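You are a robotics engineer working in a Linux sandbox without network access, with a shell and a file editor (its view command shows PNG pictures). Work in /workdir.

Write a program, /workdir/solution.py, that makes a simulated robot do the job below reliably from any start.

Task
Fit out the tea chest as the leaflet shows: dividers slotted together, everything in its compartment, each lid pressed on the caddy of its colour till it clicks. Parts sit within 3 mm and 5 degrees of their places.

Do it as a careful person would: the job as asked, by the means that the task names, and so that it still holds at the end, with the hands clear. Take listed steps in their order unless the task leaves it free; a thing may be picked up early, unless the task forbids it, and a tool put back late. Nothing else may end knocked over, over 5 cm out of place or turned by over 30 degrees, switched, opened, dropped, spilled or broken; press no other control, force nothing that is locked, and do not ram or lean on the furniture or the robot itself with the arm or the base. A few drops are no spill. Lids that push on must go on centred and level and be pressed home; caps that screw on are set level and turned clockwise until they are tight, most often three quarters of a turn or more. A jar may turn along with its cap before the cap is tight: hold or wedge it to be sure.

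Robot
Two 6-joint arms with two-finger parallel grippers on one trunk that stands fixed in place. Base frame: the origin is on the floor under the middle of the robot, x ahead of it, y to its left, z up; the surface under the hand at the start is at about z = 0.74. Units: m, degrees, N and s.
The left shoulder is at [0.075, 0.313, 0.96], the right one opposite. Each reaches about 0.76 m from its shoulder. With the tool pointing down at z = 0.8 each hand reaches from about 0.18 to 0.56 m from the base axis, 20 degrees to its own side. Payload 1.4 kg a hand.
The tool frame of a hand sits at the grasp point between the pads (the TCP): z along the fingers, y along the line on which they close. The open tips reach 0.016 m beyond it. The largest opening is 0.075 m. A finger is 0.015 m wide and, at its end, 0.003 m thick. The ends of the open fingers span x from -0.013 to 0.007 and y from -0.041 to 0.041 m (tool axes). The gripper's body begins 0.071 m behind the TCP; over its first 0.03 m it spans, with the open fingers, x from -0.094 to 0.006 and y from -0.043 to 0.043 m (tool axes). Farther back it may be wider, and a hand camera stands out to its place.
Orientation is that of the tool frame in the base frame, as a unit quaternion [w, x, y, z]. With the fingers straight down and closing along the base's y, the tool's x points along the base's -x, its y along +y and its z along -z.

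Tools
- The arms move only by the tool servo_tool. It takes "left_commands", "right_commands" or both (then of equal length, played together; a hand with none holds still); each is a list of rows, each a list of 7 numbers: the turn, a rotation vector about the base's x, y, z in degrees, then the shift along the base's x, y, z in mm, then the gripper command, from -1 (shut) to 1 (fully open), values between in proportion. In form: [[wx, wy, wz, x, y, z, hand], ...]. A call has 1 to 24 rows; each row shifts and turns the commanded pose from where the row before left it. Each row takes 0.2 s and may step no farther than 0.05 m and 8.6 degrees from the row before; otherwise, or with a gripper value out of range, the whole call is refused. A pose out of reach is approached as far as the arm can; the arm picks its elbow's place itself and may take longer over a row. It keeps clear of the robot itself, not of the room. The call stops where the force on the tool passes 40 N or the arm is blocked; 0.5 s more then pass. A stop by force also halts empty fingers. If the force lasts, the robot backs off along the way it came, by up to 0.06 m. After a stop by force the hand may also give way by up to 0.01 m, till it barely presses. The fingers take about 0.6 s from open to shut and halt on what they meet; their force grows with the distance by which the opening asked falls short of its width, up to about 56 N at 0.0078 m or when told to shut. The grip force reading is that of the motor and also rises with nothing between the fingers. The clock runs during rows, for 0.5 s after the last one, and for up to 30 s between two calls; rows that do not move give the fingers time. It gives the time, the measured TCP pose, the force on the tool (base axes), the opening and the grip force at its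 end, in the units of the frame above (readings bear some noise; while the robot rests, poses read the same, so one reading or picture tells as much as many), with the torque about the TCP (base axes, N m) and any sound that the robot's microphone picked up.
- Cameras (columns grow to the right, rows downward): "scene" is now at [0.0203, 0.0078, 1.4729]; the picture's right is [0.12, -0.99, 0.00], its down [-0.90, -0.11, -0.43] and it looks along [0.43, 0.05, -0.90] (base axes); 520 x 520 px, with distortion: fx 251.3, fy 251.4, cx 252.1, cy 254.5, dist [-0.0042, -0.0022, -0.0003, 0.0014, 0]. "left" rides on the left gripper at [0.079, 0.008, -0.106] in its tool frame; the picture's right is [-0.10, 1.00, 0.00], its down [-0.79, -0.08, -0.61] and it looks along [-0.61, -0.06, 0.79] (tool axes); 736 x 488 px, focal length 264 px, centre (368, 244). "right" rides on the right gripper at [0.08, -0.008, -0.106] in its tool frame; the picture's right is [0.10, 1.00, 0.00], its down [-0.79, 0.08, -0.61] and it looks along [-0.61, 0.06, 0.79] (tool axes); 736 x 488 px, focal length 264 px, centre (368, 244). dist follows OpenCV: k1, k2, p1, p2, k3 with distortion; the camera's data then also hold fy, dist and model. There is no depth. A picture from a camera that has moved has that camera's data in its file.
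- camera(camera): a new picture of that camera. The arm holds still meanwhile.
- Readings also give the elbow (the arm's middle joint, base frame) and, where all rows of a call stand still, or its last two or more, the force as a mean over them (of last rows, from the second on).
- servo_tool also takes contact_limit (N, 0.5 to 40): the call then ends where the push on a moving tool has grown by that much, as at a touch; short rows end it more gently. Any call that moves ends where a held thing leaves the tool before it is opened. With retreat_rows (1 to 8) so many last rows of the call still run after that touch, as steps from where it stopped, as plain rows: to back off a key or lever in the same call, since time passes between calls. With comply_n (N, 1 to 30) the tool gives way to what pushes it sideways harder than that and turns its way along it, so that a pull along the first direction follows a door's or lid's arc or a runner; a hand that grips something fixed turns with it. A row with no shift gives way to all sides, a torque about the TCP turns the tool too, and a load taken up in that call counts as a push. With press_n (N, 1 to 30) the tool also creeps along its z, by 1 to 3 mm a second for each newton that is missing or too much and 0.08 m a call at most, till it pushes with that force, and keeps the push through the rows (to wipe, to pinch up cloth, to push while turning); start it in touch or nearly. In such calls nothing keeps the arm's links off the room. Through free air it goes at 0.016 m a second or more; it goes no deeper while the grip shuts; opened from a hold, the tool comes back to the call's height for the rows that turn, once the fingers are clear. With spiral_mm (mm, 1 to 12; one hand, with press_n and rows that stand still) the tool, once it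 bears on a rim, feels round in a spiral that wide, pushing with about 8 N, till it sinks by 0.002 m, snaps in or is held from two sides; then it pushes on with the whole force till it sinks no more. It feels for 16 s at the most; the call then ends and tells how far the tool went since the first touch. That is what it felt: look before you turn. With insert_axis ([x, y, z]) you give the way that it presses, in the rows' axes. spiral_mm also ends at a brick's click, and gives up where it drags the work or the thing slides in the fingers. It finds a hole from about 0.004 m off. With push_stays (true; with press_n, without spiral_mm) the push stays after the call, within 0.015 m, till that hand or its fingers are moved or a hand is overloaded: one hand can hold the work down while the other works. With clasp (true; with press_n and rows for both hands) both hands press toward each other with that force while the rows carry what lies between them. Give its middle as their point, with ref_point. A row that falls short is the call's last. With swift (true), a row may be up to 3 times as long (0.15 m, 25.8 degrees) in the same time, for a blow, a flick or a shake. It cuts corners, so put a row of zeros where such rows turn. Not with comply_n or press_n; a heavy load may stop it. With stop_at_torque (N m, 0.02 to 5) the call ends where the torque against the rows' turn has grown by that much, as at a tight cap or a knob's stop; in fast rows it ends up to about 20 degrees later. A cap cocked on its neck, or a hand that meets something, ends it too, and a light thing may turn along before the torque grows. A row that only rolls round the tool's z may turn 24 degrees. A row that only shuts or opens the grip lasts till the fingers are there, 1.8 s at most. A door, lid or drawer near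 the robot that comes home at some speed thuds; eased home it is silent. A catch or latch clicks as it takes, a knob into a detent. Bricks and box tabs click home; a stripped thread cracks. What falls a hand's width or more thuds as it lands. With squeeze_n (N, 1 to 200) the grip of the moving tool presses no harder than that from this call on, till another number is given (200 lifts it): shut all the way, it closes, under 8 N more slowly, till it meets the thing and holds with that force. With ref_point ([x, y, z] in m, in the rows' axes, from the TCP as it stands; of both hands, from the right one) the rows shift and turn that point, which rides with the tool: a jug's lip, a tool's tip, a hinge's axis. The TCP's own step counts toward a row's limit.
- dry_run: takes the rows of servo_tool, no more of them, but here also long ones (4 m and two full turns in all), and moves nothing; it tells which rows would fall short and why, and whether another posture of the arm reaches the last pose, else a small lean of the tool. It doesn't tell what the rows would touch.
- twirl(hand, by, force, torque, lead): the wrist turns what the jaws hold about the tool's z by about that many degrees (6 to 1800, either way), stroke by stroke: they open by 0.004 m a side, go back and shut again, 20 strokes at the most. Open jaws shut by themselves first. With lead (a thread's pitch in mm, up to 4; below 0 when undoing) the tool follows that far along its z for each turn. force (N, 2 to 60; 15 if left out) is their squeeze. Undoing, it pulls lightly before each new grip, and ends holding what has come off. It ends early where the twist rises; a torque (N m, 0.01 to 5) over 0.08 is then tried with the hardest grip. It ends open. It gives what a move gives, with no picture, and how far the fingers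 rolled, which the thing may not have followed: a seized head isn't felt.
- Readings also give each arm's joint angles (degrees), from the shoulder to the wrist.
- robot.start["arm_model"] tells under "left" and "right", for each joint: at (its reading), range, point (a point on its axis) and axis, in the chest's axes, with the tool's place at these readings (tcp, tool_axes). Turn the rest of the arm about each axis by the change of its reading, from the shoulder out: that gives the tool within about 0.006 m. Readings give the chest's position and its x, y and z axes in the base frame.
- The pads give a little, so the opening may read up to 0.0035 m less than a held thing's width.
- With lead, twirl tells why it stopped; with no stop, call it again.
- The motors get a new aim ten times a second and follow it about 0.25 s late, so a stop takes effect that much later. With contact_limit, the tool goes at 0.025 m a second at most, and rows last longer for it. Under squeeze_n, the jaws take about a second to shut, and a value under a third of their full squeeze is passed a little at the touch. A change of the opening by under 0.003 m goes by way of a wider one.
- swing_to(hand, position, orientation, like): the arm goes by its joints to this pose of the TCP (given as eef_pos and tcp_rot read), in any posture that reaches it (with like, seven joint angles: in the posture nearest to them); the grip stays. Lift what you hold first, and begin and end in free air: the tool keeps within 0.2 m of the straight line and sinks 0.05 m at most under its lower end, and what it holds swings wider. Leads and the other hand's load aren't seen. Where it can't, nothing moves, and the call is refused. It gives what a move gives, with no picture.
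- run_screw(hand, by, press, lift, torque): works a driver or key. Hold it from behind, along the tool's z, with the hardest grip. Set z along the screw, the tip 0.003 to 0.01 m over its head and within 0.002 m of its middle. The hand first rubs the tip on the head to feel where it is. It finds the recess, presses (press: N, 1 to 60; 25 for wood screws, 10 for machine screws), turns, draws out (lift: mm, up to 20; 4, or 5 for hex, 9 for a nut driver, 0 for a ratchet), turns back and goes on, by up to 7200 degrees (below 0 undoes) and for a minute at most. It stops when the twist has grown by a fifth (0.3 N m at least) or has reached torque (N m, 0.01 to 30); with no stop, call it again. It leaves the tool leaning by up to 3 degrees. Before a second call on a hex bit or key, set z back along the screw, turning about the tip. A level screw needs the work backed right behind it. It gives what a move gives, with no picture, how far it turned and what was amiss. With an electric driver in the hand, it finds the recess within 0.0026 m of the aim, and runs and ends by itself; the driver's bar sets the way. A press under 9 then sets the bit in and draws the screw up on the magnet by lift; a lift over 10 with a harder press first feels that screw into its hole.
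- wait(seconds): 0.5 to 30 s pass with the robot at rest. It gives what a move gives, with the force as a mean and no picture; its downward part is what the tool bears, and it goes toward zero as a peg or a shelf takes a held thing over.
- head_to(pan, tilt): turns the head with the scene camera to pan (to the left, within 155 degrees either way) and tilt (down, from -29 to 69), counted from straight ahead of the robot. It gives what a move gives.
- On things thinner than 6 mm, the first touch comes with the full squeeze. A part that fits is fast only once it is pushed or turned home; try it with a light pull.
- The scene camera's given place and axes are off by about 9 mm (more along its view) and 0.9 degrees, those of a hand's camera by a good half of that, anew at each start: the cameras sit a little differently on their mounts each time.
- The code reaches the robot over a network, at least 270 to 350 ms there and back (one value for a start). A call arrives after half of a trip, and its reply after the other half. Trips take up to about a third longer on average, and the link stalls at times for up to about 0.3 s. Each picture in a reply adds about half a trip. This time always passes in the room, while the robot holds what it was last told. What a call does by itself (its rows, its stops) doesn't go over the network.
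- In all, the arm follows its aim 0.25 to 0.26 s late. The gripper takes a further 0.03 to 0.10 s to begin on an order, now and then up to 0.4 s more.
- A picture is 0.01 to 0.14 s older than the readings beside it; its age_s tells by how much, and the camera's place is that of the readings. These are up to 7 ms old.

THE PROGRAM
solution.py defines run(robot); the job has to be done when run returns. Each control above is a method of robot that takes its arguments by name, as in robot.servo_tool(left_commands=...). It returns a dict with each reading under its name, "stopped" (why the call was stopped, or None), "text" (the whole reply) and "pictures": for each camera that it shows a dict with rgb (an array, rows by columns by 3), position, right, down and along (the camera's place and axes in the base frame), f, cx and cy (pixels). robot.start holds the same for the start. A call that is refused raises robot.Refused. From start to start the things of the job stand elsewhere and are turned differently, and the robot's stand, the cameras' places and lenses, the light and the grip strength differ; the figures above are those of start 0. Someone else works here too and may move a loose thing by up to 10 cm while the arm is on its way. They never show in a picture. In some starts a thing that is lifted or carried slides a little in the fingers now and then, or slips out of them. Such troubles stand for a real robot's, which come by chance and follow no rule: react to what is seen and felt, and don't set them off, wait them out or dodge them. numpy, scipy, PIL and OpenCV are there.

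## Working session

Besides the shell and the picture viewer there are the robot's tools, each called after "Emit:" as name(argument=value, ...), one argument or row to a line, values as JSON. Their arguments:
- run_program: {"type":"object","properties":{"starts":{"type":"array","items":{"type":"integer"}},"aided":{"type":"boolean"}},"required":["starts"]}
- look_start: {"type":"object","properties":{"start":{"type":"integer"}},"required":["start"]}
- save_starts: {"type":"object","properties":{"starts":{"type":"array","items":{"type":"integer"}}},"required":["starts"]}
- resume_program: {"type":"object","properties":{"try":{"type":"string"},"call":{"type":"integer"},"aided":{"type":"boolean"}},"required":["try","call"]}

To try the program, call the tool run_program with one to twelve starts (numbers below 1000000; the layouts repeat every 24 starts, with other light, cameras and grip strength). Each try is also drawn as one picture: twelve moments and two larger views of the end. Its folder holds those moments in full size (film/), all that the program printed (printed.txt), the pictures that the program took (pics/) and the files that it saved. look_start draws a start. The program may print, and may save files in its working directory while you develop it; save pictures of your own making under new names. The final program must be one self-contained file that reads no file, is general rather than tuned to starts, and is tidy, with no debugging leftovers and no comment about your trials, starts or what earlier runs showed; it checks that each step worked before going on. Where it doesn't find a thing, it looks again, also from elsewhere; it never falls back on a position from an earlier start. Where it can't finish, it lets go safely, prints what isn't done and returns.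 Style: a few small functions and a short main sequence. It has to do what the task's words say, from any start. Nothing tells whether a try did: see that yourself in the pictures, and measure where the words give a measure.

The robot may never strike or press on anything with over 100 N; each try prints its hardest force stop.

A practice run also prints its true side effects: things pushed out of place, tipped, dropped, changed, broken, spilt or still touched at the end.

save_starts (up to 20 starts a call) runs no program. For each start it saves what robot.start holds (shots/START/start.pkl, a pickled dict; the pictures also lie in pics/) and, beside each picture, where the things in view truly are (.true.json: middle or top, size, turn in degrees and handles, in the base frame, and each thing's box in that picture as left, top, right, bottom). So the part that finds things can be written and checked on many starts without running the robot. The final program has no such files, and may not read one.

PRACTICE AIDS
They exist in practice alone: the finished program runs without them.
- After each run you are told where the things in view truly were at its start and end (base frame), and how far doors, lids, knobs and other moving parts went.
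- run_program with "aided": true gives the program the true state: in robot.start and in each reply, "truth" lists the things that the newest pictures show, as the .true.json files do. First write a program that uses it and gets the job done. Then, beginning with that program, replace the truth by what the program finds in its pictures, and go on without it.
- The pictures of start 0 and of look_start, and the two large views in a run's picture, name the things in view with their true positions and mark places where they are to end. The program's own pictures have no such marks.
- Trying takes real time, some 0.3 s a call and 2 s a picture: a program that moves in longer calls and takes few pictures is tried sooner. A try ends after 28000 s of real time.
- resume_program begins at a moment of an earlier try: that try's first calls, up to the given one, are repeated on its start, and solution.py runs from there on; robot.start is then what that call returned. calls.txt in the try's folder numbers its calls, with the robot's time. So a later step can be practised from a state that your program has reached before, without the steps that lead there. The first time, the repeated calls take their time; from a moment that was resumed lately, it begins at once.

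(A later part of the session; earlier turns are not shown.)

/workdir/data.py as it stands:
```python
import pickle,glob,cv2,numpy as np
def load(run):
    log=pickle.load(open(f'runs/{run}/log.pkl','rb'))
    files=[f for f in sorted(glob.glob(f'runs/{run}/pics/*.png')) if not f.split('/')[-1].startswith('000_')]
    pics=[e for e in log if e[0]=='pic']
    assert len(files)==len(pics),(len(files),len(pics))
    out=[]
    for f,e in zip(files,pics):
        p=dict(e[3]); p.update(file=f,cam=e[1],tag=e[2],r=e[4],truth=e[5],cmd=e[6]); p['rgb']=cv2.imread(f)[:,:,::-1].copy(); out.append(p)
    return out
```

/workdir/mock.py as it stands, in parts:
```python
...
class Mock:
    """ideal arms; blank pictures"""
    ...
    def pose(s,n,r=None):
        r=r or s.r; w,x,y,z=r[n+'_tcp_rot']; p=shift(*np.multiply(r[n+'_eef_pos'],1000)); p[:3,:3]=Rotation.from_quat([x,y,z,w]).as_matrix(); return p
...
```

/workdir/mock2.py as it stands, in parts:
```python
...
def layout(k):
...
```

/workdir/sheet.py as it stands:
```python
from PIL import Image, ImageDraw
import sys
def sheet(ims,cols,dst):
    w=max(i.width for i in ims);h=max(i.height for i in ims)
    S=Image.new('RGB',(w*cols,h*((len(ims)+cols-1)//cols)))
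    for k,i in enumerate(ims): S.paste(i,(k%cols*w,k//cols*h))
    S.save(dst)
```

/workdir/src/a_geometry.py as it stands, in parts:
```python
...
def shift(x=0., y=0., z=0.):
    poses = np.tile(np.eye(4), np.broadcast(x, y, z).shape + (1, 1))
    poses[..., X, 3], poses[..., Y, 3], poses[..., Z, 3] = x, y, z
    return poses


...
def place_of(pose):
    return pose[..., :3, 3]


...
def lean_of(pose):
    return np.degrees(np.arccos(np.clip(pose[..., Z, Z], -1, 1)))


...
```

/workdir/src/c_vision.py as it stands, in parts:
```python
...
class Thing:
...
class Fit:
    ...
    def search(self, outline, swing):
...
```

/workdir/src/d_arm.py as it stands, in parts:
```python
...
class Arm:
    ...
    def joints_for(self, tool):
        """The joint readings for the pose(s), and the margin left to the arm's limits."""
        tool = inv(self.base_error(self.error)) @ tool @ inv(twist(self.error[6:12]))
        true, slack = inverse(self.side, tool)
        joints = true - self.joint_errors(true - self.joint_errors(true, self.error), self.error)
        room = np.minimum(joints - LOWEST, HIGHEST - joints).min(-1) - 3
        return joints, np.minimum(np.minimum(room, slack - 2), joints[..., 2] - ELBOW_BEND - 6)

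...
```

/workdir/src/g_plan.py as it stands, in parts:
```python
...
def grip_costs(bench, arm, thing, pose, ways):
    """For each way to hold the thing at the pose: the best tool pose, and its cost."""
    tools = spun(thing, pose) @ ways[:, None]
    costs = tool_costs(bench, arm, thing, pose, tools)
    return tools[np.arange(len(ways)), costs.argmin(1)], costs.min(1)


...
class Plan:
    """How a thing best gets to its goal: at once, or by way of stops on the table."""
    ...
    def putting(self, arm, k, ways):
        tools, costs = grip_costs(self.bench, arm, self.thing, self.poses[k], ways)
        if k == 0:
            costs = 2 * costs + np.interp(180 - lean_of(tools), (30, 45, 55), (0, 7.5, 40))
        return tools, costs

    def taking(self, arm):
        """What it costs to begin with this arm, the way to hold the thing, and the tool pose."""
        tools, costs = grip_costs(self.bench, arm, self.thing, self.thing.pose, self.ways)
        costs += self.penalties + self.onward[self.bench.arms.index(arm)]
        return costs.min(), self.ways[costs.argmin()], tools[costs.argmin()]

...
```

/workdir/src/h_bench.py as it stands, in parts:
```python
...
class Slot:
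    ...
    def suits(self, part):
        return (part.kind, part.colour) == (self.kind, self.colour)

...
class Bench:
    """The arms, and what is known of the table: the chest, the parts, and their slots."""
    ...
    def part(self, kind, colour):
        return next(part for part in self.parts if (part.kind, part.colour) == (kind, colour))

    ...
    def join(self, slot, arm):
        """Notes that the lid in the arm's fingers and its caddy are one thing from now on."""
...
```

```bash
cd /workdir; cat mock2.py; cat ed.py; cat lg.sh; cat dev.py; ls runs | tail -30
```

```text
from mock import *
import dev
exec(open('src/z_main.py').read(),dev.__dict__)
L=pickle.load(open('layouts.pkl','rb')); start=readlog('010_start0')[0][2]
def layout(k):
    T={(t['name'],tuple(np.round(t['centre'],2))):t for t in L[k]}
    for f in glob.glob(f'shots/{k}/pics/*.true.json'):
        j=json.load(open(f)); j=j if isinstance(j,list) else [v for v in j.values() if isinstance(v,list) and v and isinstance(v[0],dict)][0]
        for t in j:
            if not any(n==t['name'] and norm(np.array(c)-t['centre'])<.02 for n,c in T): T[t['name'],tuple(np.round(t['centre'],2))]=t
    out=[]
    for t in T.values():
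        th=thing_of(t)
        if not th: continue
        if th.kind=='lid': th.pose=shift(*th.pose[:2,3],t['foot_top_z'][0]*1000+(4 if t['tilt'] else 0))
        if t['tilt']>60: th.pose=th.middle()@turn(X,90)@shift(z=-th.size[2]/2)
        out.append(th)
    for tea,w in pickle.load(open('lids.pkl','rb'))[k].items():
        if not any(str(t)==tea+' lid' for t in out): out.append(Thing('lid',tea,shift(*w,740)))
    return out
def go(k):
    R=Mock(start); dev.Fit=FakeFit; dev.FRICTION[:]=0; dev.SOFTNESS[:]=0; b=dev.Bench(R); b.parts=layout(k)
    ld=b.part('long divider','wood'); b.chest=Thing('chest','brown',shift(ld.pose[0,3]+25.5,ld.pose[1,3]-213,740)); c=place_of(b.chest.pose)
    b.bounds=c+np.array([[-232,-600,0],[485,600,1000]])
    for a in b.arms: a.white=np.ones(3)
    ev=[]; cur=[None]
    R.width=lambda n:cur[0].size[1]-1
    def take(bench,arm,plan):
        cur[0]=plan.thing; _take(bench,arm,plan); ev.append('%s%d(%d%s)'%(arm.name[0],180-lean_of(arm.tool),arm.joints_for(arm.tool)[1],'@%d'%inv(arm.load[1])[0,3] if 'long' in plan.thing.kind else ''))
    def let_go(bench,arm,stowed=False):
        ev.append('>%d(%d) '%(180-lean_of(arm.tool),arm.joints_for(arm.tool)[1])); _let(bench,arm,stowed)
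    _take,_let,_press=dev.take,dev.let_go,dev.Arm.press; dev.take,dev.let_go=take,let_go
    dev.Arm.press=lambda s,f:setattr(s,'clicked',True)
    def search(th): raise KeyError
    b.search=search; t=time.process_time(); out=[]
    for a in b.arms: a.park()
    b.ready=lambda s:s.kind!='lid' or any(p.stowed and (p.kind,p.colour)==('caddy',s.colour) for p in b.parts)
    for s in b.slots[:int(os.environ.get('N',20))]:
        ev.clear()
        try: ok=dev.fill(b,s)
        except (KeyError,IndexError): ok=None
        if ok is None and not any((p.kind,p.colour)==(s.kind,s.colour) and not p.stowed for p in b.parts): continue
        out.append(('' if ok else '**')+s.colour[:2]+s.kind[:2]+':'+''.join(ev).strip().replace(' ',','))
    print(k,c[:2].round(),' '.join(out),'calls',R.calls,'pics',R.pics,'rows',R.rows,'cpu %d'%(time.process_time()-t),flush=True)
    dev.take,dev.let_go,dev.Arm.press=_take,_let,_press
VERB[0]=int(os.environ.get('V',0))
for k in sys.argv[1:]: go(int(k))
def sub(f,*pairs):
    s=open(f).read()
    for a,b in zip(pairs[::2],pairs[1::2]):
        if isinstance(a,tuple):
            i=s.index(a[0]); j=s.index(a[1],i) if a[1] else len(s); s=s[:i]+b+s[j:]
        else:
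            assert s.count(a)==1,(f,a,s.count(a)); s=s.replace(a,b)
    open(f,'w').write(s)
# lg.sh run from-call to-call
awk -v a=$2 -v b=$3 '{n=substr($1,2)+0} n>=a&&n<=b' runs/$1/out.txt | grep -v -e examine -e fingers -e ' survey ' -e nudge | sed -E "s/  +/ /g; s/\[ /[/g" | cut -c1-${W:-210}
import re,glob,pickle,sys,time,json,os
def LOG(*a): print(*["%.2f"%x if isinstance(x,float) else x for x in a]) if VERB[0] else 0
VERB=[1]
def SHOW(*a): pass
def TRUTH(*a): pass
def MODE(s): return s
exec(''.join(open(f).read() for f in sorted(glob.glob('/workdir/src/[a-y]_*.py'))))
from data import load
from sheet import sheet, Image
np.set_printoptions(precision=2,suppress=True,linewidth=170)
NOM={'left':twist([79,8,-106,-28.46,-31.35,91.75]),'right':twist([80,-8,-106,-30.63,-27.68,81.06])}
def campose(p):
    T=shift(*np.array(p['position'])*1000); T[:3,:3]=Rotation.from_matrix(np.c_[p['right'],p['down'],p['along']]).as_matrix(); return T
def whiteof(rgb):
    a=rgb[::4,::4].reshape(-1,3).astype(float); l=a.sum(1); return np.median(a[l>np.percentile(l,80)],0)
def draw(view,fits,box=None,sc=1,text=''):
    im=np.clip(255*np.clip(view.rgb/view.white*.8,0,1)**.75,0,255).astype('u1'); im[view.covered>0]=im[view.covered>0]*.8+[0,0,50]
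    if box is None: box=(0,0,im.shape[1],im.shape[0])
    if isinstance(box,int):
        c=np.median(fits[0].debug[0]+view.centre,0).astype(int); c=np.clip(c,box,[im.shape[1]-box,im.shape[0]-box]); box=(c[0]-box,c[1]-box,c[0]+box,c[1]+box)
    im=cv2.resize(im[box[1]:box[3],box[0]:box[2]],None,fx=sc,fy=sc,interpolation=cv2.INTER_CUBIC)
    for f in fits:
        if not hasattr(f,'debug'): continue
        px,n,fo,w,sh,miss=f.debug; px=px+view.centre
        for u,ww,s,m in zip(px,w,sh,miss):
            if s: cv2.circle(im,tuple(np.round(((u+.5-box[:2])*sc-.5)*8).astype(int).tolist()),8 if sc>1 else 5,(0,255,0) if ww>0 and abs(m)<.8 else (255,0,255),-1,cv2.LINE_AA,3)
    cv2.putText(im,text,(3,12),0,.4,(0,255,255))
    return Image.fromarray(im)
def readlog(run):
    out=[]; f=open(f'/workdir/runs/{run}/log.pkl','rb')
    try:
        while True: out.append(pickle.load(f))
    except Exception: pass
    files=[x for x in sorted(glob.glob(f'/workdir/runs/{run}/pics/*.png'),key=lambda x:int(x.split('/')[-1].split('_')[0])) if not x.split('/')[-1].startswith('000_')]
    k=0
    for e in out:
        if e[0]=='camera' and k<len(files): e[2]['file']=files[k]; k+=1
    return out
class End(BaseException): pass
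class Replay:
    """gives the recorded replies in order"""
    class Refused(Exception): pass
    def __init__(s,run,stop=None): s.log=readlog(run); s.start=s.log[0][2]; s.i=0; s.stop=stop or len(s.log)-1; s.truth={}
    def __getattr__(s,name):
        def call(**kw):
            if s.i>=s.stop: raise End()
            if name!=s.log[s.i+1][0]:
                if name=='camera':
                    while s.log[s.i+1][0]!='camera': s.i+=1
                else: return s.last
            s.i+=1; n,k,r=s.log[s.i]
            if n=='camera':
                c=k['camera']; r=dict(r); r['pictures']={c:dict(r['pictures'][c],rgb=cv2.imread(r['file'])[:,:,::-1].copy())}
            else: s.last=r
            return r
        return call
def truths(run):
    T={}
    for n,k,r in readlog(run):
        for t in r.get('truth') or []: T[t['name'],tuple(np.round(t['centre'],2))]=t
    return list(T.values())
def thing_of(t):
    n=t['name']; w=n.split()
    th=Thing('lid',w[0]) if 'lid' in n else Thing('caddy',w[0]) if 'caddy' in n else Thing('jar','amber' if 'honey' in n else 'white') if 'jar' in n else Thing('carton','pink') if 'carton' in n else Thing(n,'wood') if 'divider' in n else None
    if th: th.pose=shift(*np.multiply(t['centre'],1000))@turn(Z,t['yaw'])@shift(z=-th.size[2]/2); th.tilt=t['tilt']
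    return th
def surveyed(run):
    Arm.move=lambda s,p:s.rebase()
    r=Replay(run); arms=[Arm(r,'left',1),Arm(r,'right',-1)]
    for a in arms: a.park()
    chest=find_chest(r); views=calibrate(arms,chest)
    m=re.search(r'p(\d+) t\d+\] bounds',open(f'/workdir/runs/{run}/out.txt').read()) if os.path.exists(f'/workdir/runs/{run}/out.txt') else None
    while len(views)<(int(m[1])-1 if m else 24):
        try: 
            nxt=[e for e in r.log[r.i+1:] if e[0]=='camera' and e[1]['camera']!='scene'][0]
        except IndexError: break
        a=arms[nxt[1]['camera']=='right']; views.append(a.look())
    return r,arms,chest,views
016_start71
016_start76
017_start52
018_start47
018_start52
019_start35
019_start36
019_start37
019_start48
019_start49
019_start51
019_start53
019_start74
019_start76
019_start82
020_start28
020_start47
020_start52
020_start71
020_start76
021_start100
021_start54
021_start60
021_start70
021_start73
021_start80
021_start83
021_start87
021_start91
021_start95
```

```bash
cd /workdir; grep -h -e "PLAN.*lid" runs/02[01]_*/out.txt | sed -E 's/^\[[^]]*\] //' | awk '{print}' | python3 -c "
import sys,ast,re
import numpy as np
c=[]
for l in sys.stdin:
    o=eval(l[5:].replace('inf','1e9'))
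    c.append(min(x[2] for x in o))
print(sorted(round(x) if x<1e8 else 999 for x in c))
"; grep -h -e "PLAN" -e " take " -e destination -e SETBACK runs/021_start87/out.txt | sed -E 's/  +/ /g' | cut -c1-170 | head -120
```

```text
[3, 4, 4, 4, 4, 4, 4, 4, 4, 4, 4, 4, 4, 4, 4, 4, 4, 4, 4, 4, 4, 4, 5, 5, 5, 5, 5, 5, 5, 5, 5, 5, 5, 5, 5, 5, 6, 6, 6, 6, 6, 6, 7, 7, 9, 9, 9, 10, 10, 10, 10, 10, 12, 12, 13, 21, 21, 23, 24, 26, 41, 49, 999, 999, 999, 999, 999, 999, 999, 999, 999, 999, 999, 999, 999, 999]
[55 p25 t125] PLAN [('wood long divider', 'left', 5.6), ('wood long divider', 'right', 3.9)]
[58 p26 t161] take wood long divider right 3.92 tilt 25.00 25.00 at [473.26 99.8 747.83 0.36 0. -0.07]
[67 p27 t173] SETBACK the fingers do not get round the wood long divider
[68 p27 t175] PLAN [('wood long divider', 'left', 5.6), ('wood long divider', 'right', 4.5)]
[70 p28 t177] take wood long divider right 5.43 tilt 24.98 25.00 at [476.67 99.05 747.85 0.22 0.02 -0.09]
[74 p29 t183] destination True [ 498.58 -114.05 748. -0. -0. 89.99] tilt 24.96 margin 35.89
[94 p37 t215] PLAN [('wood short divider', 'left', 76.0), ('wood short divider', 'right', 1.9), ('wood short divider', 'left', 77.1), ('wood short divider', 'right', 12.4
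[97 p38 t225] take wood short divider right 1.82 tilt 25.00 25.00 at [393.58 141.57 747.71 0.26 0. -0.07]
[101 p39 t231] destination True [ 498.43 -197.69 747.88 0.04 -0.1 0.01] tilt 25.00 margin 63.28
[121 p47 t261] PLAN [('wood short divider', 'left', 13.2), ('wood short divider', 'right', 12.2), ('wood short divider', 'left', 14.0), ('wood short divider', 'right', in
[124 p48 t272] take wood short divider right 11.49 tilt 39.95 40.00 at [395.06 191.12 747.66 0.2 0.05 -0.24]
[133 p49 t283] destination True [ 498.2 -144.08 747.86 -0.32 0.21 -0.21] tilt 39.80 margin 51.96
[157 p57 t317] PLAN [('wood short divider', 'left', 2.6), ('wood short divider', 'right', inf), ('wood short divider', 'left', 2.6), ('wood short divider', 'right', inf)]
[160 p58 t325] take wood short divider left 2.58 tilt 29.98 30.00 at [390.59 291.73 747.86 0.07 0.02 -0.13]
[164 p59 t332] destination True [497.63 -85.8 747.87 0.12 -0.02 0.01] tilt 29.74 margin 30.01
[188 p67 t366] PLAN [('wood short divider', 'left', 1.2), ('wood short divider', 'right', inf)]
[191 p68 t374] take wood short divider left 1.22 tilt 20.02 20.00 at [392.24 241.22 747.95 0.09 -0.02 -0.21]
[195 p69 t380] destination True [496.93 -29.51 747.13 0.06 -0.18 0.18] tilt 19.85 margin 40.05
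[213 p77 t408] PLAN [('green caddy', 'left', inf), ('green caddy', 'right', 6.1)]
[217 p78 t419] take green caddy right 6.08 tilt 29.62 30.00 at [ 583.93 -429.46 746.96 -0.26 0.42 -8.11]
[223 p79 t427] destination True [525.11 -3.84 746.52 -0.04 0.06 43.4 ] tilt 29.92 margin 49.23
[243 p83 t453] PLAN [('yellow caddy', 'left', inf), ('yellow caddy', 'right', 6.1)]
[245 p84 t460] take yellow caddy right 5.96 tilt 19.81 20.00 at [ 504.73 -608.21 740.39 -0.45 0.38 -26.9 ]
[251 p85 t469] destination True [525.38 -57.83 747.38 0.2 -0.14 31.62] tilt 20.25 margin 41.74
[267 p89 t492] PLAN [('red caddy', 'left', inf), ('red caddy', 'right', 8.2)]
[269 p90 t498] take red caddy right 8.42 tilt 29.75 30.00 at [ 597.59 -550.87 747.95 -0.28 0.41 1.68]
[277 p91 t509] destination True [ 524.54 -114.31 748.12 -0.07 0.17 42.56] tilt 29.98 margin 66.69
[290 p95 t528] PLAN [('blue caddy', 'left', inf), ('blue caddy', 'right', 5.5)]
[292 p96 t533] take blue caddy right 5.48 tilt 14.82 15.00 at [ 509.13 -510.93 748.09 -0.43 0.36 -7.73]
[296 p97 t540] destination False [321.47 -49.57 740. 0. 0. 40. ] tilt 14.89 margin 58.40
[302 p97 t554] PLAN [('blue caddy', 'left', 9.5), ('blue caddy', 'right', 5.6)]
[304 p98 t558] take blue caddy right 5.58 tilt 10.00 10.00 at [323.09 -52.28 741.2 0.12 -0.07 39.5 ]
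[308 p99 t568] destination False [ 372.28 -244.36 740. 0. 0. 10. ] tilt 9.94 margin 52.43
[312 p99 t578] PLAN [('blue caddy', 'left', 11.5), ('blue caddy', 'right', 5.6)]
[314 p100 t583] take blue caddy right 5.57 tilt 9.72 10.00 at [ 372.57 -242.02 739.22 0.1 0.31 9.79]
[319 p101 t590] destination True [ 524.99 -169.68 747.53 0.13 -0.18 51.5 ] tilt 10.31 margin 32.70
[320 p101 t592] SETBACK the blue caddy has slipped out
[328 p104 t612] SETBACK the blue caddy is not to be seen
[354 p116 t669] SETBACK the blue caddy is not to be seen
[361 p119 t715] SETBACK the blue caddy is not to be seen
[387 p131 t767] SETBACK the blue caddy is not to be seen
[394 p134 t812] SETBACK the blue caddy is not to be seen
[420 p146 t872] SETBACK the blue caddy is not to be seen
[427 p149 t913] SETBACK the blue caddy is not to be seen
[427 p149 t913] PLAN [('purple caddy', 'left', inf), ('purple caddy', 'right', 24.9)]
[429 p150 t921] take purple caddy right 25.16 tilt 70.00 70.00 at [ 762.64 -532.75 736.73 -0.31 0.07 -2.53]
[434 p151 t929] destination False [ 371.74 -114.36 740. -0. 0. 70. ] tilt 70.18 margin 20.48
[441 p151 t945] PLAN [('purple caddy', 'left', 8.5), ('purple caddy', 'right', 4.1)]
[443 p152 t950] take purple caddy right 4.10 tilt 9.50 10.00 at [ 371.92 -113.35 739.09 0.09 0.52 69.59]
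[447 p153 t956] destination True [ 525.23 -225.68 747.35 0.18 -0.1 1.5 ] tilt 10.15 margin 36.79
[491 p169 t1043] SETBACK the blue caddy is not to be seen
[498 p172 t1086] SETBACK the blue caddy is not to be seen
[524 p184 t1150] SETBACK the blue caddy is not to be seen
[531 p187 t1191] SETBACK the blue caddy is not to be seen
[557 p199 t1259] SETBACK the blue caddy is not to be seen
[564 p202 t1303] SETBACK the blue caddy is not to be seen
[590 p214 t1376] SETBACK the blue caddy is not to be seen
[597 p217 t1417] SETBACK the blue caddy is not to be seen
[623 p229 t1488] SETBACK the blue caddy is not to be seen
[630 p232 t1531] SETBACK the blue caddy is not to be seen
[630 p232 t1531] PLAN [('green lid', 'left', inf), ('green lid', 'right', 4.5)]
[632 p233 t1539] take green lid right 4.43 tilt 14.43 25.00 at [ 384.98 -570.4 745.27 11.74 1.39 -2.92]
[638 p234 t1549] destination True [525.4 -3.29 797.11 -0.06 -0.18 41.63] tilt 25.64 margin 35.60
[641 p235 t1556] SETBACK the green lid is not to be seen in the fingers
[641 p235 t1556] destination True [524.84 -2.48 797.25 0.15 0.13 39.3 ] tilt 25.43 margin 34.81
[643 p236 t1559] SETBACK the green lid is not to be seen in the fingers
[643 p236 t1559] destination True [525.63 -2.92 796.57 0.29 0.17 40.1 ] tilt 25.44 margin 34.36
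[645 p237 t1562] SETBACK the green lid is not to be seen in the fingers
[645 p237 t1562] destination True [525.3 -3.07 797.1 0.21 0.13 42.67] tilt 25.46 margin 34.25
[647 p238 t1565] SETBACK the green lid is not to be seen in the fingers
[647 p238 t1565] destination True [525.33 -2.6 797.77 0.66 -0.12 39.53] tilt 25.83 margin 35.90
[649 p239 t1568] SETBACK the green lid is not to be seen in the fingers
[649 p239 t1568] destination True [524.91 -1.93 797.67 0.14 0.06 46.81] tilt 25.50 margin 33.15
[651 p240 t1571] SETBACK the green lid is not to be seen in the fingers
[651 p240 t1571] destination True [525.59 -3.06 797.21 1.27 -0.19 43.02] tilt 26.15 margin 36.17
[653 p241 t1574] SETBACK the green lid is not to be seen in the fingers
[653 p241 t1574] destination True [525.72 -2.58 797.62 0.31 -0.1 43.21] tilt 25.71 margin 34.54
[655 p242 t1577] SETBACK the green lid is not to be seen in the fingers
[655 p242 t1577] destination True [524.83 -1.73 797.44 1.55 -0.21 44.76] tilt 26.29 margin 35.94
[657 p243 t1580] SETBACK the green lid is not to be seen in the fingers
[657 p243 t1580] destination True [525.65 -2.59 797.64 0.46 -0.14 45.93] tilt 25.80 margin 34.22
[659 p244 t1583] SETBACK the green lid is not to be seen in the fingers
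[692 p256 t1652] SETBACK the yellow lid is not to be seen
[718 p268 t1732] SETBACK the yellow lid is not to be seen
[744 p280 t1816] SETBACK the yellow lid is not to be seen
[770 p292 t1900] SETBACK the yellow lid is not to be seen
[798 p304 t1991] SETBACK the yellow lid is not to be seen
[824 p316 t2069] SETBACK the yellow lid is not to be seen
[850 p328 t2153] SETBACK the yellow lid is not to be seen
[876 p340 t2236] SETBACK the yellow lid is not to be seen
[902 p352 t2320] SETBACK the yellow lid is not to be seen
[928 p364 t2402] SETBACK the yellow lid is not to be seen
[928 p364 t2402] PLAN [('red lid', 'left', inf), ('red lid', 'right', 4.4)]
[930 p365 t2436] take red lid right 4.40 tilt 5.27 5.00 at [ 432.13 -344.79 747.34 -0.09 0.27 -3.13]
[932 p366 t2439] SETBACK the red lid is not where it was
[941 p369 t2460] PLAN [('red lid', 'left', 48.0), ('red lid', 'right', 4.4)]
[943 p370 t2468] take red lid right 4.40 tilt 10.09 10.00 at [ 366.42 -345.45 747.7 -0.01 0.11 -1.55]
[948 p371 t2476] destination True [ 525.91 -114.81 795.01 0.71 1.08 -86.86] tilt 11.61 margin 18.41
[970 p376 t2505] PLAN [('red closed caddy', 'left', 7.3), ('red closed caddy', 'right', 1.3)]
[972 p377 t2513] take red closed caddy right 1.27 tilt 15.11 15.00 at [ 528.68 -116.12 747.35 0.09 0.1 -87.32]
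[1020 p393 t2596] SETBACK the blue caddy is not to be seen
[1027 p396 t2639] SETBACK the blue caddy is not to be seen
[1053 p408 t2717] SETBACK the blue caddy is not to be seen
[1060 p411 t2761] SETBACK the blue caddy is not to be seen
[1086 p423 t2820] SETBACK the blue caddy is not to be seen
[1093 p426 t2863] SETBACK the blue caddy is not to be seen
[1093 p426 t2863] PLAN [('green lid', 'left', inf), ('green lid', 'right', 4.4)]
[1095 p427 t2891] take green lid right 4.43 tilt 13.75 25.00 at [ 387.46 -569.32 745.76 12.68 -0.2 7.97]
[1101 p428 t2900] destination True [526.02 -3.83 798.1 0.13 -0.34 40.62] tilt 25.45 margin 36.12
[1153 p445 t2999] SETBACK the yellow lid is not to be seen
[1179 p457 t3085] SETBACK the yellow lid is not to be seen
[1205 p469 t3171] SETBACK the yellow lid is not to be seen
[1231 p481 t3259] SETBACK the yellow lid is not to be seen
[1257 p493 t3343] SETBACK the yellow lid is not to be seen
[1283 p505 t3424] SETBACK the yellow lid is not to be seen
[1309 p517 t3504] SETBACK the yellow lid is not to be seen
[1335 p529 t3588] SETBACK the yellow lid is not to be seen
[1361 p541 t3673] SETBACK the yellow lid is not to be seen
[1388 p553 t3758] SETBACK the yellow lid is not to be seen
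[1388 p553 t3758] PLAN [('purple lid', 'left', 8.8), ('purple lid', 'right', 3.4)]
```

```bash
cd /workdir; W=190 sh lg.sh 021_start87 290 322; cat slips.py; grep -h "gripped" runs/021_*/out.txt | grep -v divider | sed -E 's/  +/ /g; s/\[ /[/g' | awk '{print $6, $(NF-3)}' | python3 -c "
import sys,collections,numpy as np
d=collections.defaultdict(list)
for l in sys.stdin:
    k,v=l.split(); d[k].append(float(v))
for k,v in d.items(): print(k,len(v),np.round(np.percentile(v,[0,10,50,90,100]),1))
"
```

```text
[290 p95 t528] chest right [0.1 -0.36 -0.33 0.19 -0.1 0.08] q 0.94 shown 0.51 [0.33 0.33 0.33 0.11 0.14 0.11]
[290 p95 t528] standing red caddy [27.89 1.62 7.94 -0.03 0.06 43.3 ] q 0.93 0.64 shown 0.66
[290 p95 t528] TRUTH stowed red caddy [27.89 1.62 7.94 -0.03 0.06 43.3 ] []
[290 p95 t528] DONE red caddy at y = 0 mm 1 1.62
[290 p95 t528] PLAN [('blue caddy', 'left', inf), ('blue caddy', 'right', 5.5)]
[291 p95 t533] move right 14 miss [1.87 -1.77 1.27 -0.23 -0.35 -0.22] F [-1.9, 0.6, -0.4]
[292 p96 t533] sight blue caddy [-4.33 0.5 1.14 -0.85 0.38 -2.17] q 0.89 0.78 shown 1.00 [0.35 0.34 0.43 0.19 0.17 2.7 ]
[292 p96 t533] take blue caddy right 5.48 tilt 14.82 15.00 at [509.13 -510.93 748.09 -0.43 0.36 -7.73]
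[293 p96 t536] move right 2 miss [-1.01 1.87 -2.42 0.35 0.38 -0.16] F [11.2, -5.2, 0.4]
[294 p97 t536] sight blue caddy [0.43 0.23 0.68 0.05 -0.11 -1.26] q 0.93 0.82 shown 1.00 [0.35 0.33 0.39 0.18 0.18 3.51]
[295 p97 t538] move right 4 miss [-0.96 -0.85 2.27 -0.24 0.1 0.31] F [-0.1, -0.8, 1.0]
[296 p97 t540] gripped blue caddy 44.30 [-2.35 -0.71 -1.99 -0.08 0.16 0.07]
[296 p97 t540] destination False [321.47 -49.57 740. 0. 0. 40. ] tilt 14.89 margin 58.40
[298 p97 t547] move right 28 miss [-2.13 2.56 -3.3 0.11 0.45 -0.02] F [-0.1, 0.3, 1.2]
[300 p97 t551] lean right miss [1.3 -2.88 4.05 -0.25 -0.28 -0.28] F [-2.1, -1.8, 3.4] [-0.01, 0.07, -0.03]
[302 p97 t554] move right 6 miss [4.51 -3.03 2.57 -0.09 -0.54 -0.11] F [0.1, 0.5, -1.7]
[302 p97 t554] PLAN [('blue caddy', 'left', 9.5), ('blue caddy', 'right', 5.6)]
[303 p97 t558] move right 10 miss [-1.54 1.32 -0.63 -0.01 0.02 0.29] F [-1.2, -0.6, -0.7]
[304 p98 t558] sight blue caddy [0.03 0.44 1.2 0.13 -0.03 -0.5 ] q 0.90 0.68 shown 1.00 [0.34 0.35 0.47 0.18 0.19 3.2 ]
[304 p98 t558] take blue caddy right 5.58 tilt 10.00 10.00 at [323.09 -52.28 741.2 0.12 -0.07 39.5 ]
[305 p98 t564] move right 19 miss [-1.38 -0.01 1.47 0.07 -0. -0.29] F [-0.3, -0.7, 0.7]
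[306 p99 t564] sight blue caddy [-1.44 1.54 -0.98 -0.05 0.31 0.52] q 0.95 0.67 shown 1.00 [0.35 0.33 0.4 0.18 0.18 3.49]
[307 p99 t566] move right 4 miss [-0.19 0.71 -2.02 0.06 0.06 -0.09] F [-0.1, 0.7, 1.4]
[308 p99 t568] gripped blue caddy 44.30 [-0.6 -0. -3.61 -0.07 0.07 0.25]
[308 p99 t568] destination False [372.28 -244.36 740. 0. 0. 10. ] tilt 9.94 margin 52.43
[309 p99 t572] move right 16 miss [2. -1.34 -1.96 -0.09 -0.04 0.11] F [-2.7, -0.7, 1.8]
[310 p99 t575] lean right miss [-0.72 1.13 2.31 0.3 0.23 0.18] F [-0.4, 0.2, 2.0] [-0.03, 0.04, -0.01]
[312 p99 t578] move right 6 miss [-0.14 0.96 2.23 0.1 0. 0.23] F [0.2, 0.7, -1.1]
[312 p99 t578] PLAN [('blue caddy', 'left', 11.5), ('blue caddy', 'right', 5.6)]
[313 p99 t583] move right 10 miss [-2.32 -1.67 -1.95 -0.2 0.51 -0.36] F [-0.3, -0.1, 0.5]
[314 p100 t583] sight blue caddy [1.22 0.92 -0.78 0.07 0.31 -0.21] q 0.88 0.66 shown 1.00 [0.35 0.34 0.47 0.18 0.19 3.18]
[314 p100 t583] take blue caddy right 5.57 tilt 9.72 10.00 at [372.57 -242.02 739.22 0.1 0.31 9.79]
[315 p100 t585] move right 2 miss [0.9 0.93 0.61 -0.13 -0.44 0.3 ] F [-0.2, -0.8, 0.9]
[316 p101 t585] sight blue caddy [-0.25 1.3 0.43 -0.09 0.01 -0.54] q 0.90 0.68 shown 1.00 [0.35 0.33 0.42 0.18 0.17 3.5 ]
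[317 p101 t588] move right 4 miss [-2.02 0.75 -0.41 0.12 0.18 -0.09] F [-7.1, -2.5, 1.0]
[319 p101 t590] gripped blue caddy 44.70 [0.6 0.36 0.02 -0.01 -0.14 -0.16]
[319 p101 t590] destination True [524.99 -169.68 747.53 0.13 -0.18 51.5 ] tilt 10.31 margin 32.70
[320 p101 t592] TEXT heard: thud, thud stopped in row 8 (right hand): the held thing left the tool; the commanded pose is now the measured one
[320 p101 t592] SETBACK the blue caddy has slipped out
[321 p101 t596] TEXT heard: thud, thud
[321 p101 t596] move right 11 miss [-2.38 -1.55 0.65 -0.26 -0.3 -0.5 ] F [1.4, -0.7, 0.9]
[322 p101 t599] move right 10 miss [0.23 1.83 0.54 -0.02 0.27 -0.06] F [0.8, 0.6, 0.5]
from dev import *
for run in sorted(glob.glob('runs/01[0-9]*')):
    if not os.path.exists(run+'/log.pkl') or not os.path.exists(run+'/out.txt'): continue
    txt=open(run+'/out.txt').read()
    if 'left the tool' not in txt: continue
    L=readlog(run[5:])
    for m in re.finditer(r'\[(\d+) p\d+ t(\d+)\] TEXT stopped in row (\d+) \((\w+) hand\): the held',txt):
        k=int(m[1]); g=list(re.finditer(r'\[(\d+) p\d+ t(\d+)\] gripped ([a-z ]+)',txt[:m.start()]))[-1]; h=m[4]
        p0=np.array(L[int(g[1])][2][h+'_eef_pos'])*1000; p=np.array(L[k][2][h+'_eef_pos'])*1000
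        s=re.search(r'search [a-z ]+(\[.*?\]|None)',txt[m.end():])
        print(run[5:],g[3],'row',m[3],'of',len(L[k][1][h+'_commands']),'calls',k-int(g[1]),'dt',round(L[k][2]['clock']-L[int(g[1])][2]['clock'],1),'from',p0.round(),'moved',(p-p0).round(),'found',s and s[1])
caddy 78 [-3.6 -2.2 -0.3  0.9  3.3]
jar 75 [-4.8 -2.7 -0.6  0.8  3.4]
lid 56 [-2.2 -1.5 -0.3  0.2  1.4]
closed 29 [-4.  -2.4 -0.4  0.7  1.3]
carton 20 [-3.3 -3.  -0.9  0.8  1. ]
```

```bash
cd /workdir; for r in runs/021_* runs/019_*; do echo "$r $(grep -c 'destination False' $r/out.txt) relays; slips: $(grep -c 'slipped out' $r/out.txt) ; $(grep -h -B6 'destination False' $r/out.txt | grep gripped | awk '{print substr($5,1,2) substr($6,1,2)}' | tr '\n' ' ')"; done
```

```text
runs/021_start100 5 relays; slips: 0 ; grca whja grli amja amja 
runs/021_start54 6 relays; slips: 1 ; grca pica amja whja whja amja 
runs/021_start60 7 relays; slips: 0 ; reca pica pica amja whja whja amja 
runs/021_start70 10 relays; slips: 1 ; grca yeca yeca reca grli pica yeca yeca yeca yeli 
runs/021_start73 8 relays; slips: 3 ; grca grca grca reca pica amja amja amja 
runs/021_start80 5 relays; slips: 0 ; yeca blca pica whja 
runs/021_start83 6 relays; slips: 0 ; grca yeca puca yeli pica whja 
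runs/021_start87 10 relays; slips: 1 ; blca blca puca pica pica amja whja whja whja amja 
runs/021_start91 8 relays; slips: 0 ; yeca reca blli pica amja whja whja amja 
runs/021_start95 4 relays; slips: 1 ; amja whja whja amja 
runs/019_start35 6 relays; slips: 0 ; grca yeca puca yeli pica whja 
runs/019_start36 10 relays; slips: 2 ; grca yeca reca puli pica pica amja whja whja amja 
runs/019_start37 5 relays; slips: 0 ; yeca blca amja whja amja 
runs/019_start48 6 relays; slips: 0 ; grca blca grli pica whja amja 
runs/019_start49 7 relays; slips: 2 ; yeca reca pica amja amja amja yeca 
runs/019_start51 6 relays; slips: 0 ; grca yeca blca grli yeli pica 
runs/019_start53 9 relays; slips: 0 ; grca yeca reca blca grli yeli pica amja amja 
runs/019_start74 8 relays; slips: 3 ; grca reca puca pica amja amja whja amja 
runs/019_start76 3 relays; slips: 0 ; blca amja amja 
runs/019_start82 9 relays; slips: 0 ; grca yeca puca puca grli yeli pica whja amja 
```

```bash
cd /workdir; cat mock.py; cat > rl.py <<'E'
# direct against relayed cost for each part
import sys; ks=sys.argv[1:]; sys.argv=sys.argv[:1]
from mock2 import *
def go(k):
    R=Mock(start); b=dev.Bench(R); b.parts=layout(k)
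    ld=b.part('long divider','wood'); b.chest=Thing('chest','brown',shift(ld.pose[0,3]+25.5,ld.pose[1,3]-213,740)); c=place_of(b.chest.pose)
    b.bounds=c+np.array([[-232,-600,0],[485,600,1000]]); out=[]
    for s in b.slots:
        ps=[p for p in b.parts if s.suits(p) and not p.stowed]
        if not ps: continue
        best=(np.inf,0,ps[0],0)
        if 'divider' not in s.kind:
          for p in ps:
            pl=dev.Plan(b,p,b.chest.pose@s.place)
            cost=min(pl.taking(a)[0] for a in b.arms); d=(np.inf,)
            for a in b.arms:
                t,c1=dev.grip_costs(b,a,p,p.pose,pl.ways); t2,c2=pl.putting(a,0,pl.ways); cc=c1+c2+2*pl.penalties; i=cc.argmin()
                d=min(d,(cc[i],a.name[0],180-lean_of(t2[i]),a.joints_for(t[i])[1],a.joints_for(t2[i])[1],c1[i],c2[i]))
            if cost<best[0]: best=(cost,d,p)
          cost,d,p=best[:3]
          if d[0]>cost+.01: out.append('%s%s@(%d,%d) %.0f/%s'%(s.colour[:2],s.kind[:2],*p.pose[:2,3],cost,'inf' if np.isinf(d[0]) else '%.0f[%s t%d m%d,%d c%.0f,%.0f]'%d))
        p=best[2]; p.stowed=True; p.pose=b.chest.pose@s.place
    print(k,c[:2].round(),'; '.join(out),flush=True)
for k in ks: go(int(k))
E
(timeout 500 python3 rl.py 0 1 2 3 4 5 6 7 > /tmp/rl1.txt 2>&1 &) ; timeout 500 python3 rl.py 8 9 10 11 12 13 14 15; cat /tmp/rl1.txt
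```

```text
from dev import *
class Mock:
    """ideal arms; blank pictures"""
    class Refused(Exception): pass
    def __init__(s,start,last=None):
        s.start=start; s.r={k:v for k,v in (last or start).items() if k!='pictures'}; s.r['stopped']=None; s.r['text']=''; s.calls=s.pics=s.rows=0; s.width=lambda name:4
        s.mount={n:inv(s.pose(n,start))@camera_pose(start['pictures'][n]) for n in('left','right')}
    def pose(s,n,r=None):
        r=r or s.r; w,x,y,z=r[n+'_tcp_rot']; p=shift(*np.multiply(r[n+'_eef_pos'],1000)); p[:3,:3]=Rotation.from_quat([x,y,z,w]).as_matrix(); return p
    def servo_tool(s,**kw):
        s.calls+=1
        for n in('left','right'):
            rows=kw.get(n+'_commands')
            if rows is None: continue
            assert 1<=len(rows)<=24; p=s.pose(n); s.rows+=len(rows)
            for r in rows:
                r=np.array(r); assert norm(r[:3])<=8.6 and norm(r[3:6])<=50 and abs(r[6])<=1,r
                p=stepped(p,np.r_[r[3:6],r[:3]])
            x,y,z,w=Rotation.from_matrix(p[:3,:3]).as_quat(); s.r=dict(s.r); s.r[n+'_tcp_rot']=[w,x,y,z]; s.r[n+'_eef_pos']=list(place_of(p)/1000); s.r[n+'_grip_width']=((r[6]+1)*37.5 or s.width(n))/1000
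        return s.r
    def camera(s,camera):
        s.pics+=1; p=dict(s.start['pictures'][camera])
        if camera!='scene': T=s.pose(camera)@s.mount[camera]; p.update(position=place_of(T)/1000,right=T[:3,0],down=T[:3,1],along=T[:3,2])
        return dict(s.r,pictures={camera:p})
class FakeFit:
    def __init__(s,view,edges_of,start,pivot,spread,solids=()):
        Outline(view,edges_of,start,solids); s.pose=start; s.offset=np.zeros(6); s.spread=np.full(6,.1); s.shown=s.support=s.tint=s.quality=1.
class Switch:
    def __init__(s,run): s.r=Replay(run); s.start=s.r.start; s.Refused=s.r.Refused
    def __getattr__(s,name):
        def call(**kw):
            import dev
            try: return getattr(s.r,name)(**kw)
            except End: s.r=Mock(s.start,s.r.last); dev.Fit=FakeFit; dev.FRICTION[:]=0; print('== mock'); return getattr(s.r,name)(**kw)
        return call
if __name__=='__main__':
    import dev; exec(open(sys.argv[1]).read(),dev.__dict__); dev.run(Switch(sys.argv[2]))
FakeFit.found=lambda s:True
8 [ 514. -117.] yeca@(804,-436) 31/66[r t72 m3,25 c7,49]; blca@(679,-513) 13/15[r t45 m22,56 c2,14]; pica@(684,373) 12/17[l t45 m18,36 c3,14]; whja@(485,364) 8/11[l t40 m46,20 c1,10]
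9 [514.  33.] grca@(556,-448) 9/16[r t45 m67,20 c1,14]; yeca@(721,-195) 13/20[r t45 m7,47 c6,13]; reca@(678,-498) 13/15[r t45 m28,61 c1,13]; blca@(703,-273) 13/14[r t40 m14,66 c3,11]; yeli@(459,-445) 9/11[r t40 m44,36 c1,10]; whja@(725,465) 12/33[l t50 m10,49 c4,29]; amja@(694,375) 9/11[l t40 m18,52 c2,9]
10 [514.  33.] grca@(780,-297) 14/53[r t65 m19,53 c3,50]; yeca@(528,-325) 10/12[r t40 m57,37 c1,11]; grli@(405,-373) 9/16[r t45 m21,19 c2,14]; yeli@(302,-363) 9/11[r t40 m24,36 c2,10]; pica@(736,501) 18/56[l t65 m28,46 c7,49]; whja@(696,407) 11/13[l t40 m12,62 c4,9]; amja@(681,331) 8/8[l t35 m14,61 c3,6]
11 [514.  33.] grca@(523,-504) 8/15[r t45 m61,20 c1,14]; yeca@(479,-373) 10/12[r t40 m45,37 c1,11]; puca@(679,-384) 10/11[r t35 m12,67 c4,7]; yeli@(589,-392) 9/11[r t40 m66,36 c1,10]; whja@(714,449) 11/21[l t45 m6,54 c8,12]
12 [514. -67.] grca@(670,-458) 11/12[r t40 m27,52 c1,11]; reca@(785,-420) 18/57[r t65 m5,37 c5,51]; amja@(511,344) 6/13[l t40 m53,15 c1,12]; whja@(513,225) 7/7[l t35 m60,35 c1,6]
13 [514. -67.] amja@(679,266) 8/13[l t40 m37,15 c1,12]
14 [514.  33.] grca@(600,-282) 9/15[r t45 m72,20 c1,14]; yeca@(406,-428) 10/12[r t40 m31,37 c1,11]; grli@(605,-506) 10/16[r t45 m60,19 c2,14]; puli@(698,-209) 11/12[r t40 m15,73 c2,10]; pica@(725,448) 12/41[l t50 m4,55 c10,30]; amja@(510,552) 9/23[l t35 m31,9 c2,9]
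15 [ 514. -117.] puca@(775,-535) 27/63[r t72 m7,22 c5,47]; pica@(455,379) 8/13[l t40 m40,21 c1,12]; amja@(309,308) 6/14[r t45 m19,47 c2,12]; whja@(384,414) 8/12[l t40 m36,20 c1,10]; whja@(627,354) 15/inf; amja@(718,272) 9/14[l t45 m18,67 c2,12]
0 [514.  33.] grca@(598,-463) 9/15[r t45 m69,20 c1,14]; yeca@(489,-365) 10/12[r t40 m47,37 c1,11]; blca@(776,-388) 16/53[r t65 m18,39 c3,50]; grli@(352,-421) 9/16[r t45 m30,19 c2,14]; whja@(704,258) 11/13[l t40 m11,62 c4,9]; amja@(736,432) 10/36[l t50 m6,42 c7,29]
1 [514. -67.] reca@(722,-531) 15/52[r t60 m22,47 c3,49]; pica@(391,463) 11/12[l t35 m8,43 c4,8]; amja@(655,443) 8/13[l t40 m41,15 c1,12]; amja@(733,344) 9/30[l t35 m56,18 c2,16]
2 [ 514. -117.] grca@(813,-375) 30/65[r t72 m3,30 c8,47]; reca@(596,-628) 12/12[r t40 m29,70 c1,11]; puca@(675,-549) 11/16[r t45 m13,52 c3,14]; pica@(531,198) 8/13[l t40 m62,21 c1,12]; amja@(507,347) 6/32[l t50 m41,16 c2,31]; whja@(415,415) 8/12[l t40 m46,20 c1,10]; amja@(707,327) 9/14[l t45 m29,67 c1,12]
3 [514.  33.] grca@(614,-340) 9/15[r t45 m71,20 c1,14]; yeca@(614,-481) 11/12[r t40 m56,37 c1,11]; blca@(773,-362) 16/51[r t60 m11,55 c3,48]; grli@(424,-341) 9/16[r t45 m24,19 c2,14]; yeli@(452,-490) 9/11[r t40 m46,36 c1,10]; pica@(671,439) 11/12[l t40 m22,61 c2,10]
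Traceback (most recent call last):
  File "/workdir/rl.py", line 24, in <module>
    for k in ks: go(int(k))
                 ~~^^^^^^^^
  File "/workdir/rl.py", line 21, in go
    if d[0]>cost+.01: out.append('%s%s@(%d,%d) %.0f/%s'%(s.colour[:2],s.kind[:2],*p.pose[:2,3],cost,'inf' if np.isinf(d[0]) else '%.0f[%s t%d m%d,%d c%.0f,%.0f]'%d))
       ~^^^
TypeError: 'int' object is not subscriptable
```

```bash
cd /workdir; cat > tilt.py <<'E'
import re,glob,sys,collections,numpy as np
D=collections.defaultdict(list)
for run in sorted(glob.glob('runs/0*')):
    if run[5:8]<sys.argv[1]: continue
    try: lines=open(run+'/out.txt').read().split('\n')
    except: continue
    cur=None; thing=None
    for l in lines:
        m=re.search(r'gripped (\w+) ([a-z ]+)',l)
        if m: thing=m[2].strip(); fresh=True
        m=re.search(r'destination True.*tilt ([\d.]+) margin ([-\d.]+)',l)
        if m and fresh: cur=(float(m[1]),float(m[2])); fresh=False; continue
        if cur:
            out=None
            if 'SETBACK' in l: out='slip' if 'slipped' in l else 'S:'+l.split('SETBACK')[1][-28:]+' '+run[5:]
            elif '] DONE' in l: out='ok'
            elif '] PLAN' in l: out='amend'
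            if out:
                D[thing,int(min(cur[0]+2,45)//5*5) if cur[0]>27 else 20].append(out); cur=None
for k in sorted(D):
    v=D[k]; print(k,len(v),'ok',v.count('ok'),'amend',v.count('amend'),'slip',v.count('slip'),[x[2:] for x in v if x[:2]=='S:'] if 'div' not in k[0] else sum(x[:2]=='S:' for x in v))
E
python3 tilt.py 014
```

```text
('caddy', 20) 98 ok 85 amend 2 slip 5 ['llow caddy is not to be seen 014_start50', 'hing holds the right hand up 014_start50', 'hing holds the right hand up 014_start50', 'hing holds the right hand up 014_start50', 'hing holds the right hand up 014_start50', 'as not come down to its seat 019_start35']
('caddy', 30) 49 ok 44 amend 1 slip 3 ['pose is now the measured one 014_start67']
('caddy', 35) 8 ok 7 amend 0 slip 1 []
('caddy', 40) 5 ok 5 amend 0 slip 0 []
('carton', 20) 29 ok 24 amend 1 slip 3 ['carton has caught on an edge 021_start60']
('carton', 30) 3 ok 3 amend 0 slip 0 []
('carton', 35) 1 ok 1 amend 0 slip 0 []
('closed caddy', 20) 72 ok 43 amend 29 slip 0 []
('closed caddy', 30) 12 ok 6 amend 6 slip 0 []
('closed caddy', 35) 2 ok 2 amend 0 slip 0 []
('jar', 20) 128 ok 84 amend 37 slip 4 ['he chest is not where it was 019_start36', 'thing holds the left hand up 021_start70', 'he chest is not where it was 021_start70']
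('jar', 30) 47 ok 26 amend 20 slip 1 []
('jar', 35) 3 ok 3 amend 0 slip 0 []
('jar', 45) 7 ok 0 amend 6 slip 1 []
('lid', 20) 108 ok 60 amend 43 slip 0 ['the blue lid has not clicked 014_start31', 'id not get where it was sent 014_start50', 'he chest is not where it was 014_start67', 'the blue lid has not clicked 021_start80', 'ot to be seen in the fingers 021_start87']
('lid', 30) 23 ok 14 amend 7 slip 0 [' the red lid has not clicked 019_start51', 'e yellow lid has not clicked 021_start91']
('lid', 35) 8 ok 5 amend 3 slip 0 []
('lid', 40) 1 ok 0 amend 1 slip 0 []
('lid', 45) 2 ok 2 amend 0 slip 0 []
('long divider', 20) 19 ok 17 amend 0 slip 0 2
('long divider', 30) 11 ok 9 amend 0 slip 0 2
('short divider', 20) 63 ok 62 amend 0 slip 0 1
('short divider', 30) 23 ok 23 amend 0 slip 0 0
('short divider', 35) 7 ok 6 amend 0 slip 0 1
('short divider', 40) 15 ok 15 amend 0 slip 0 0
('short divider', 45) 8 ok 8 amend 0 slip 0 0
```

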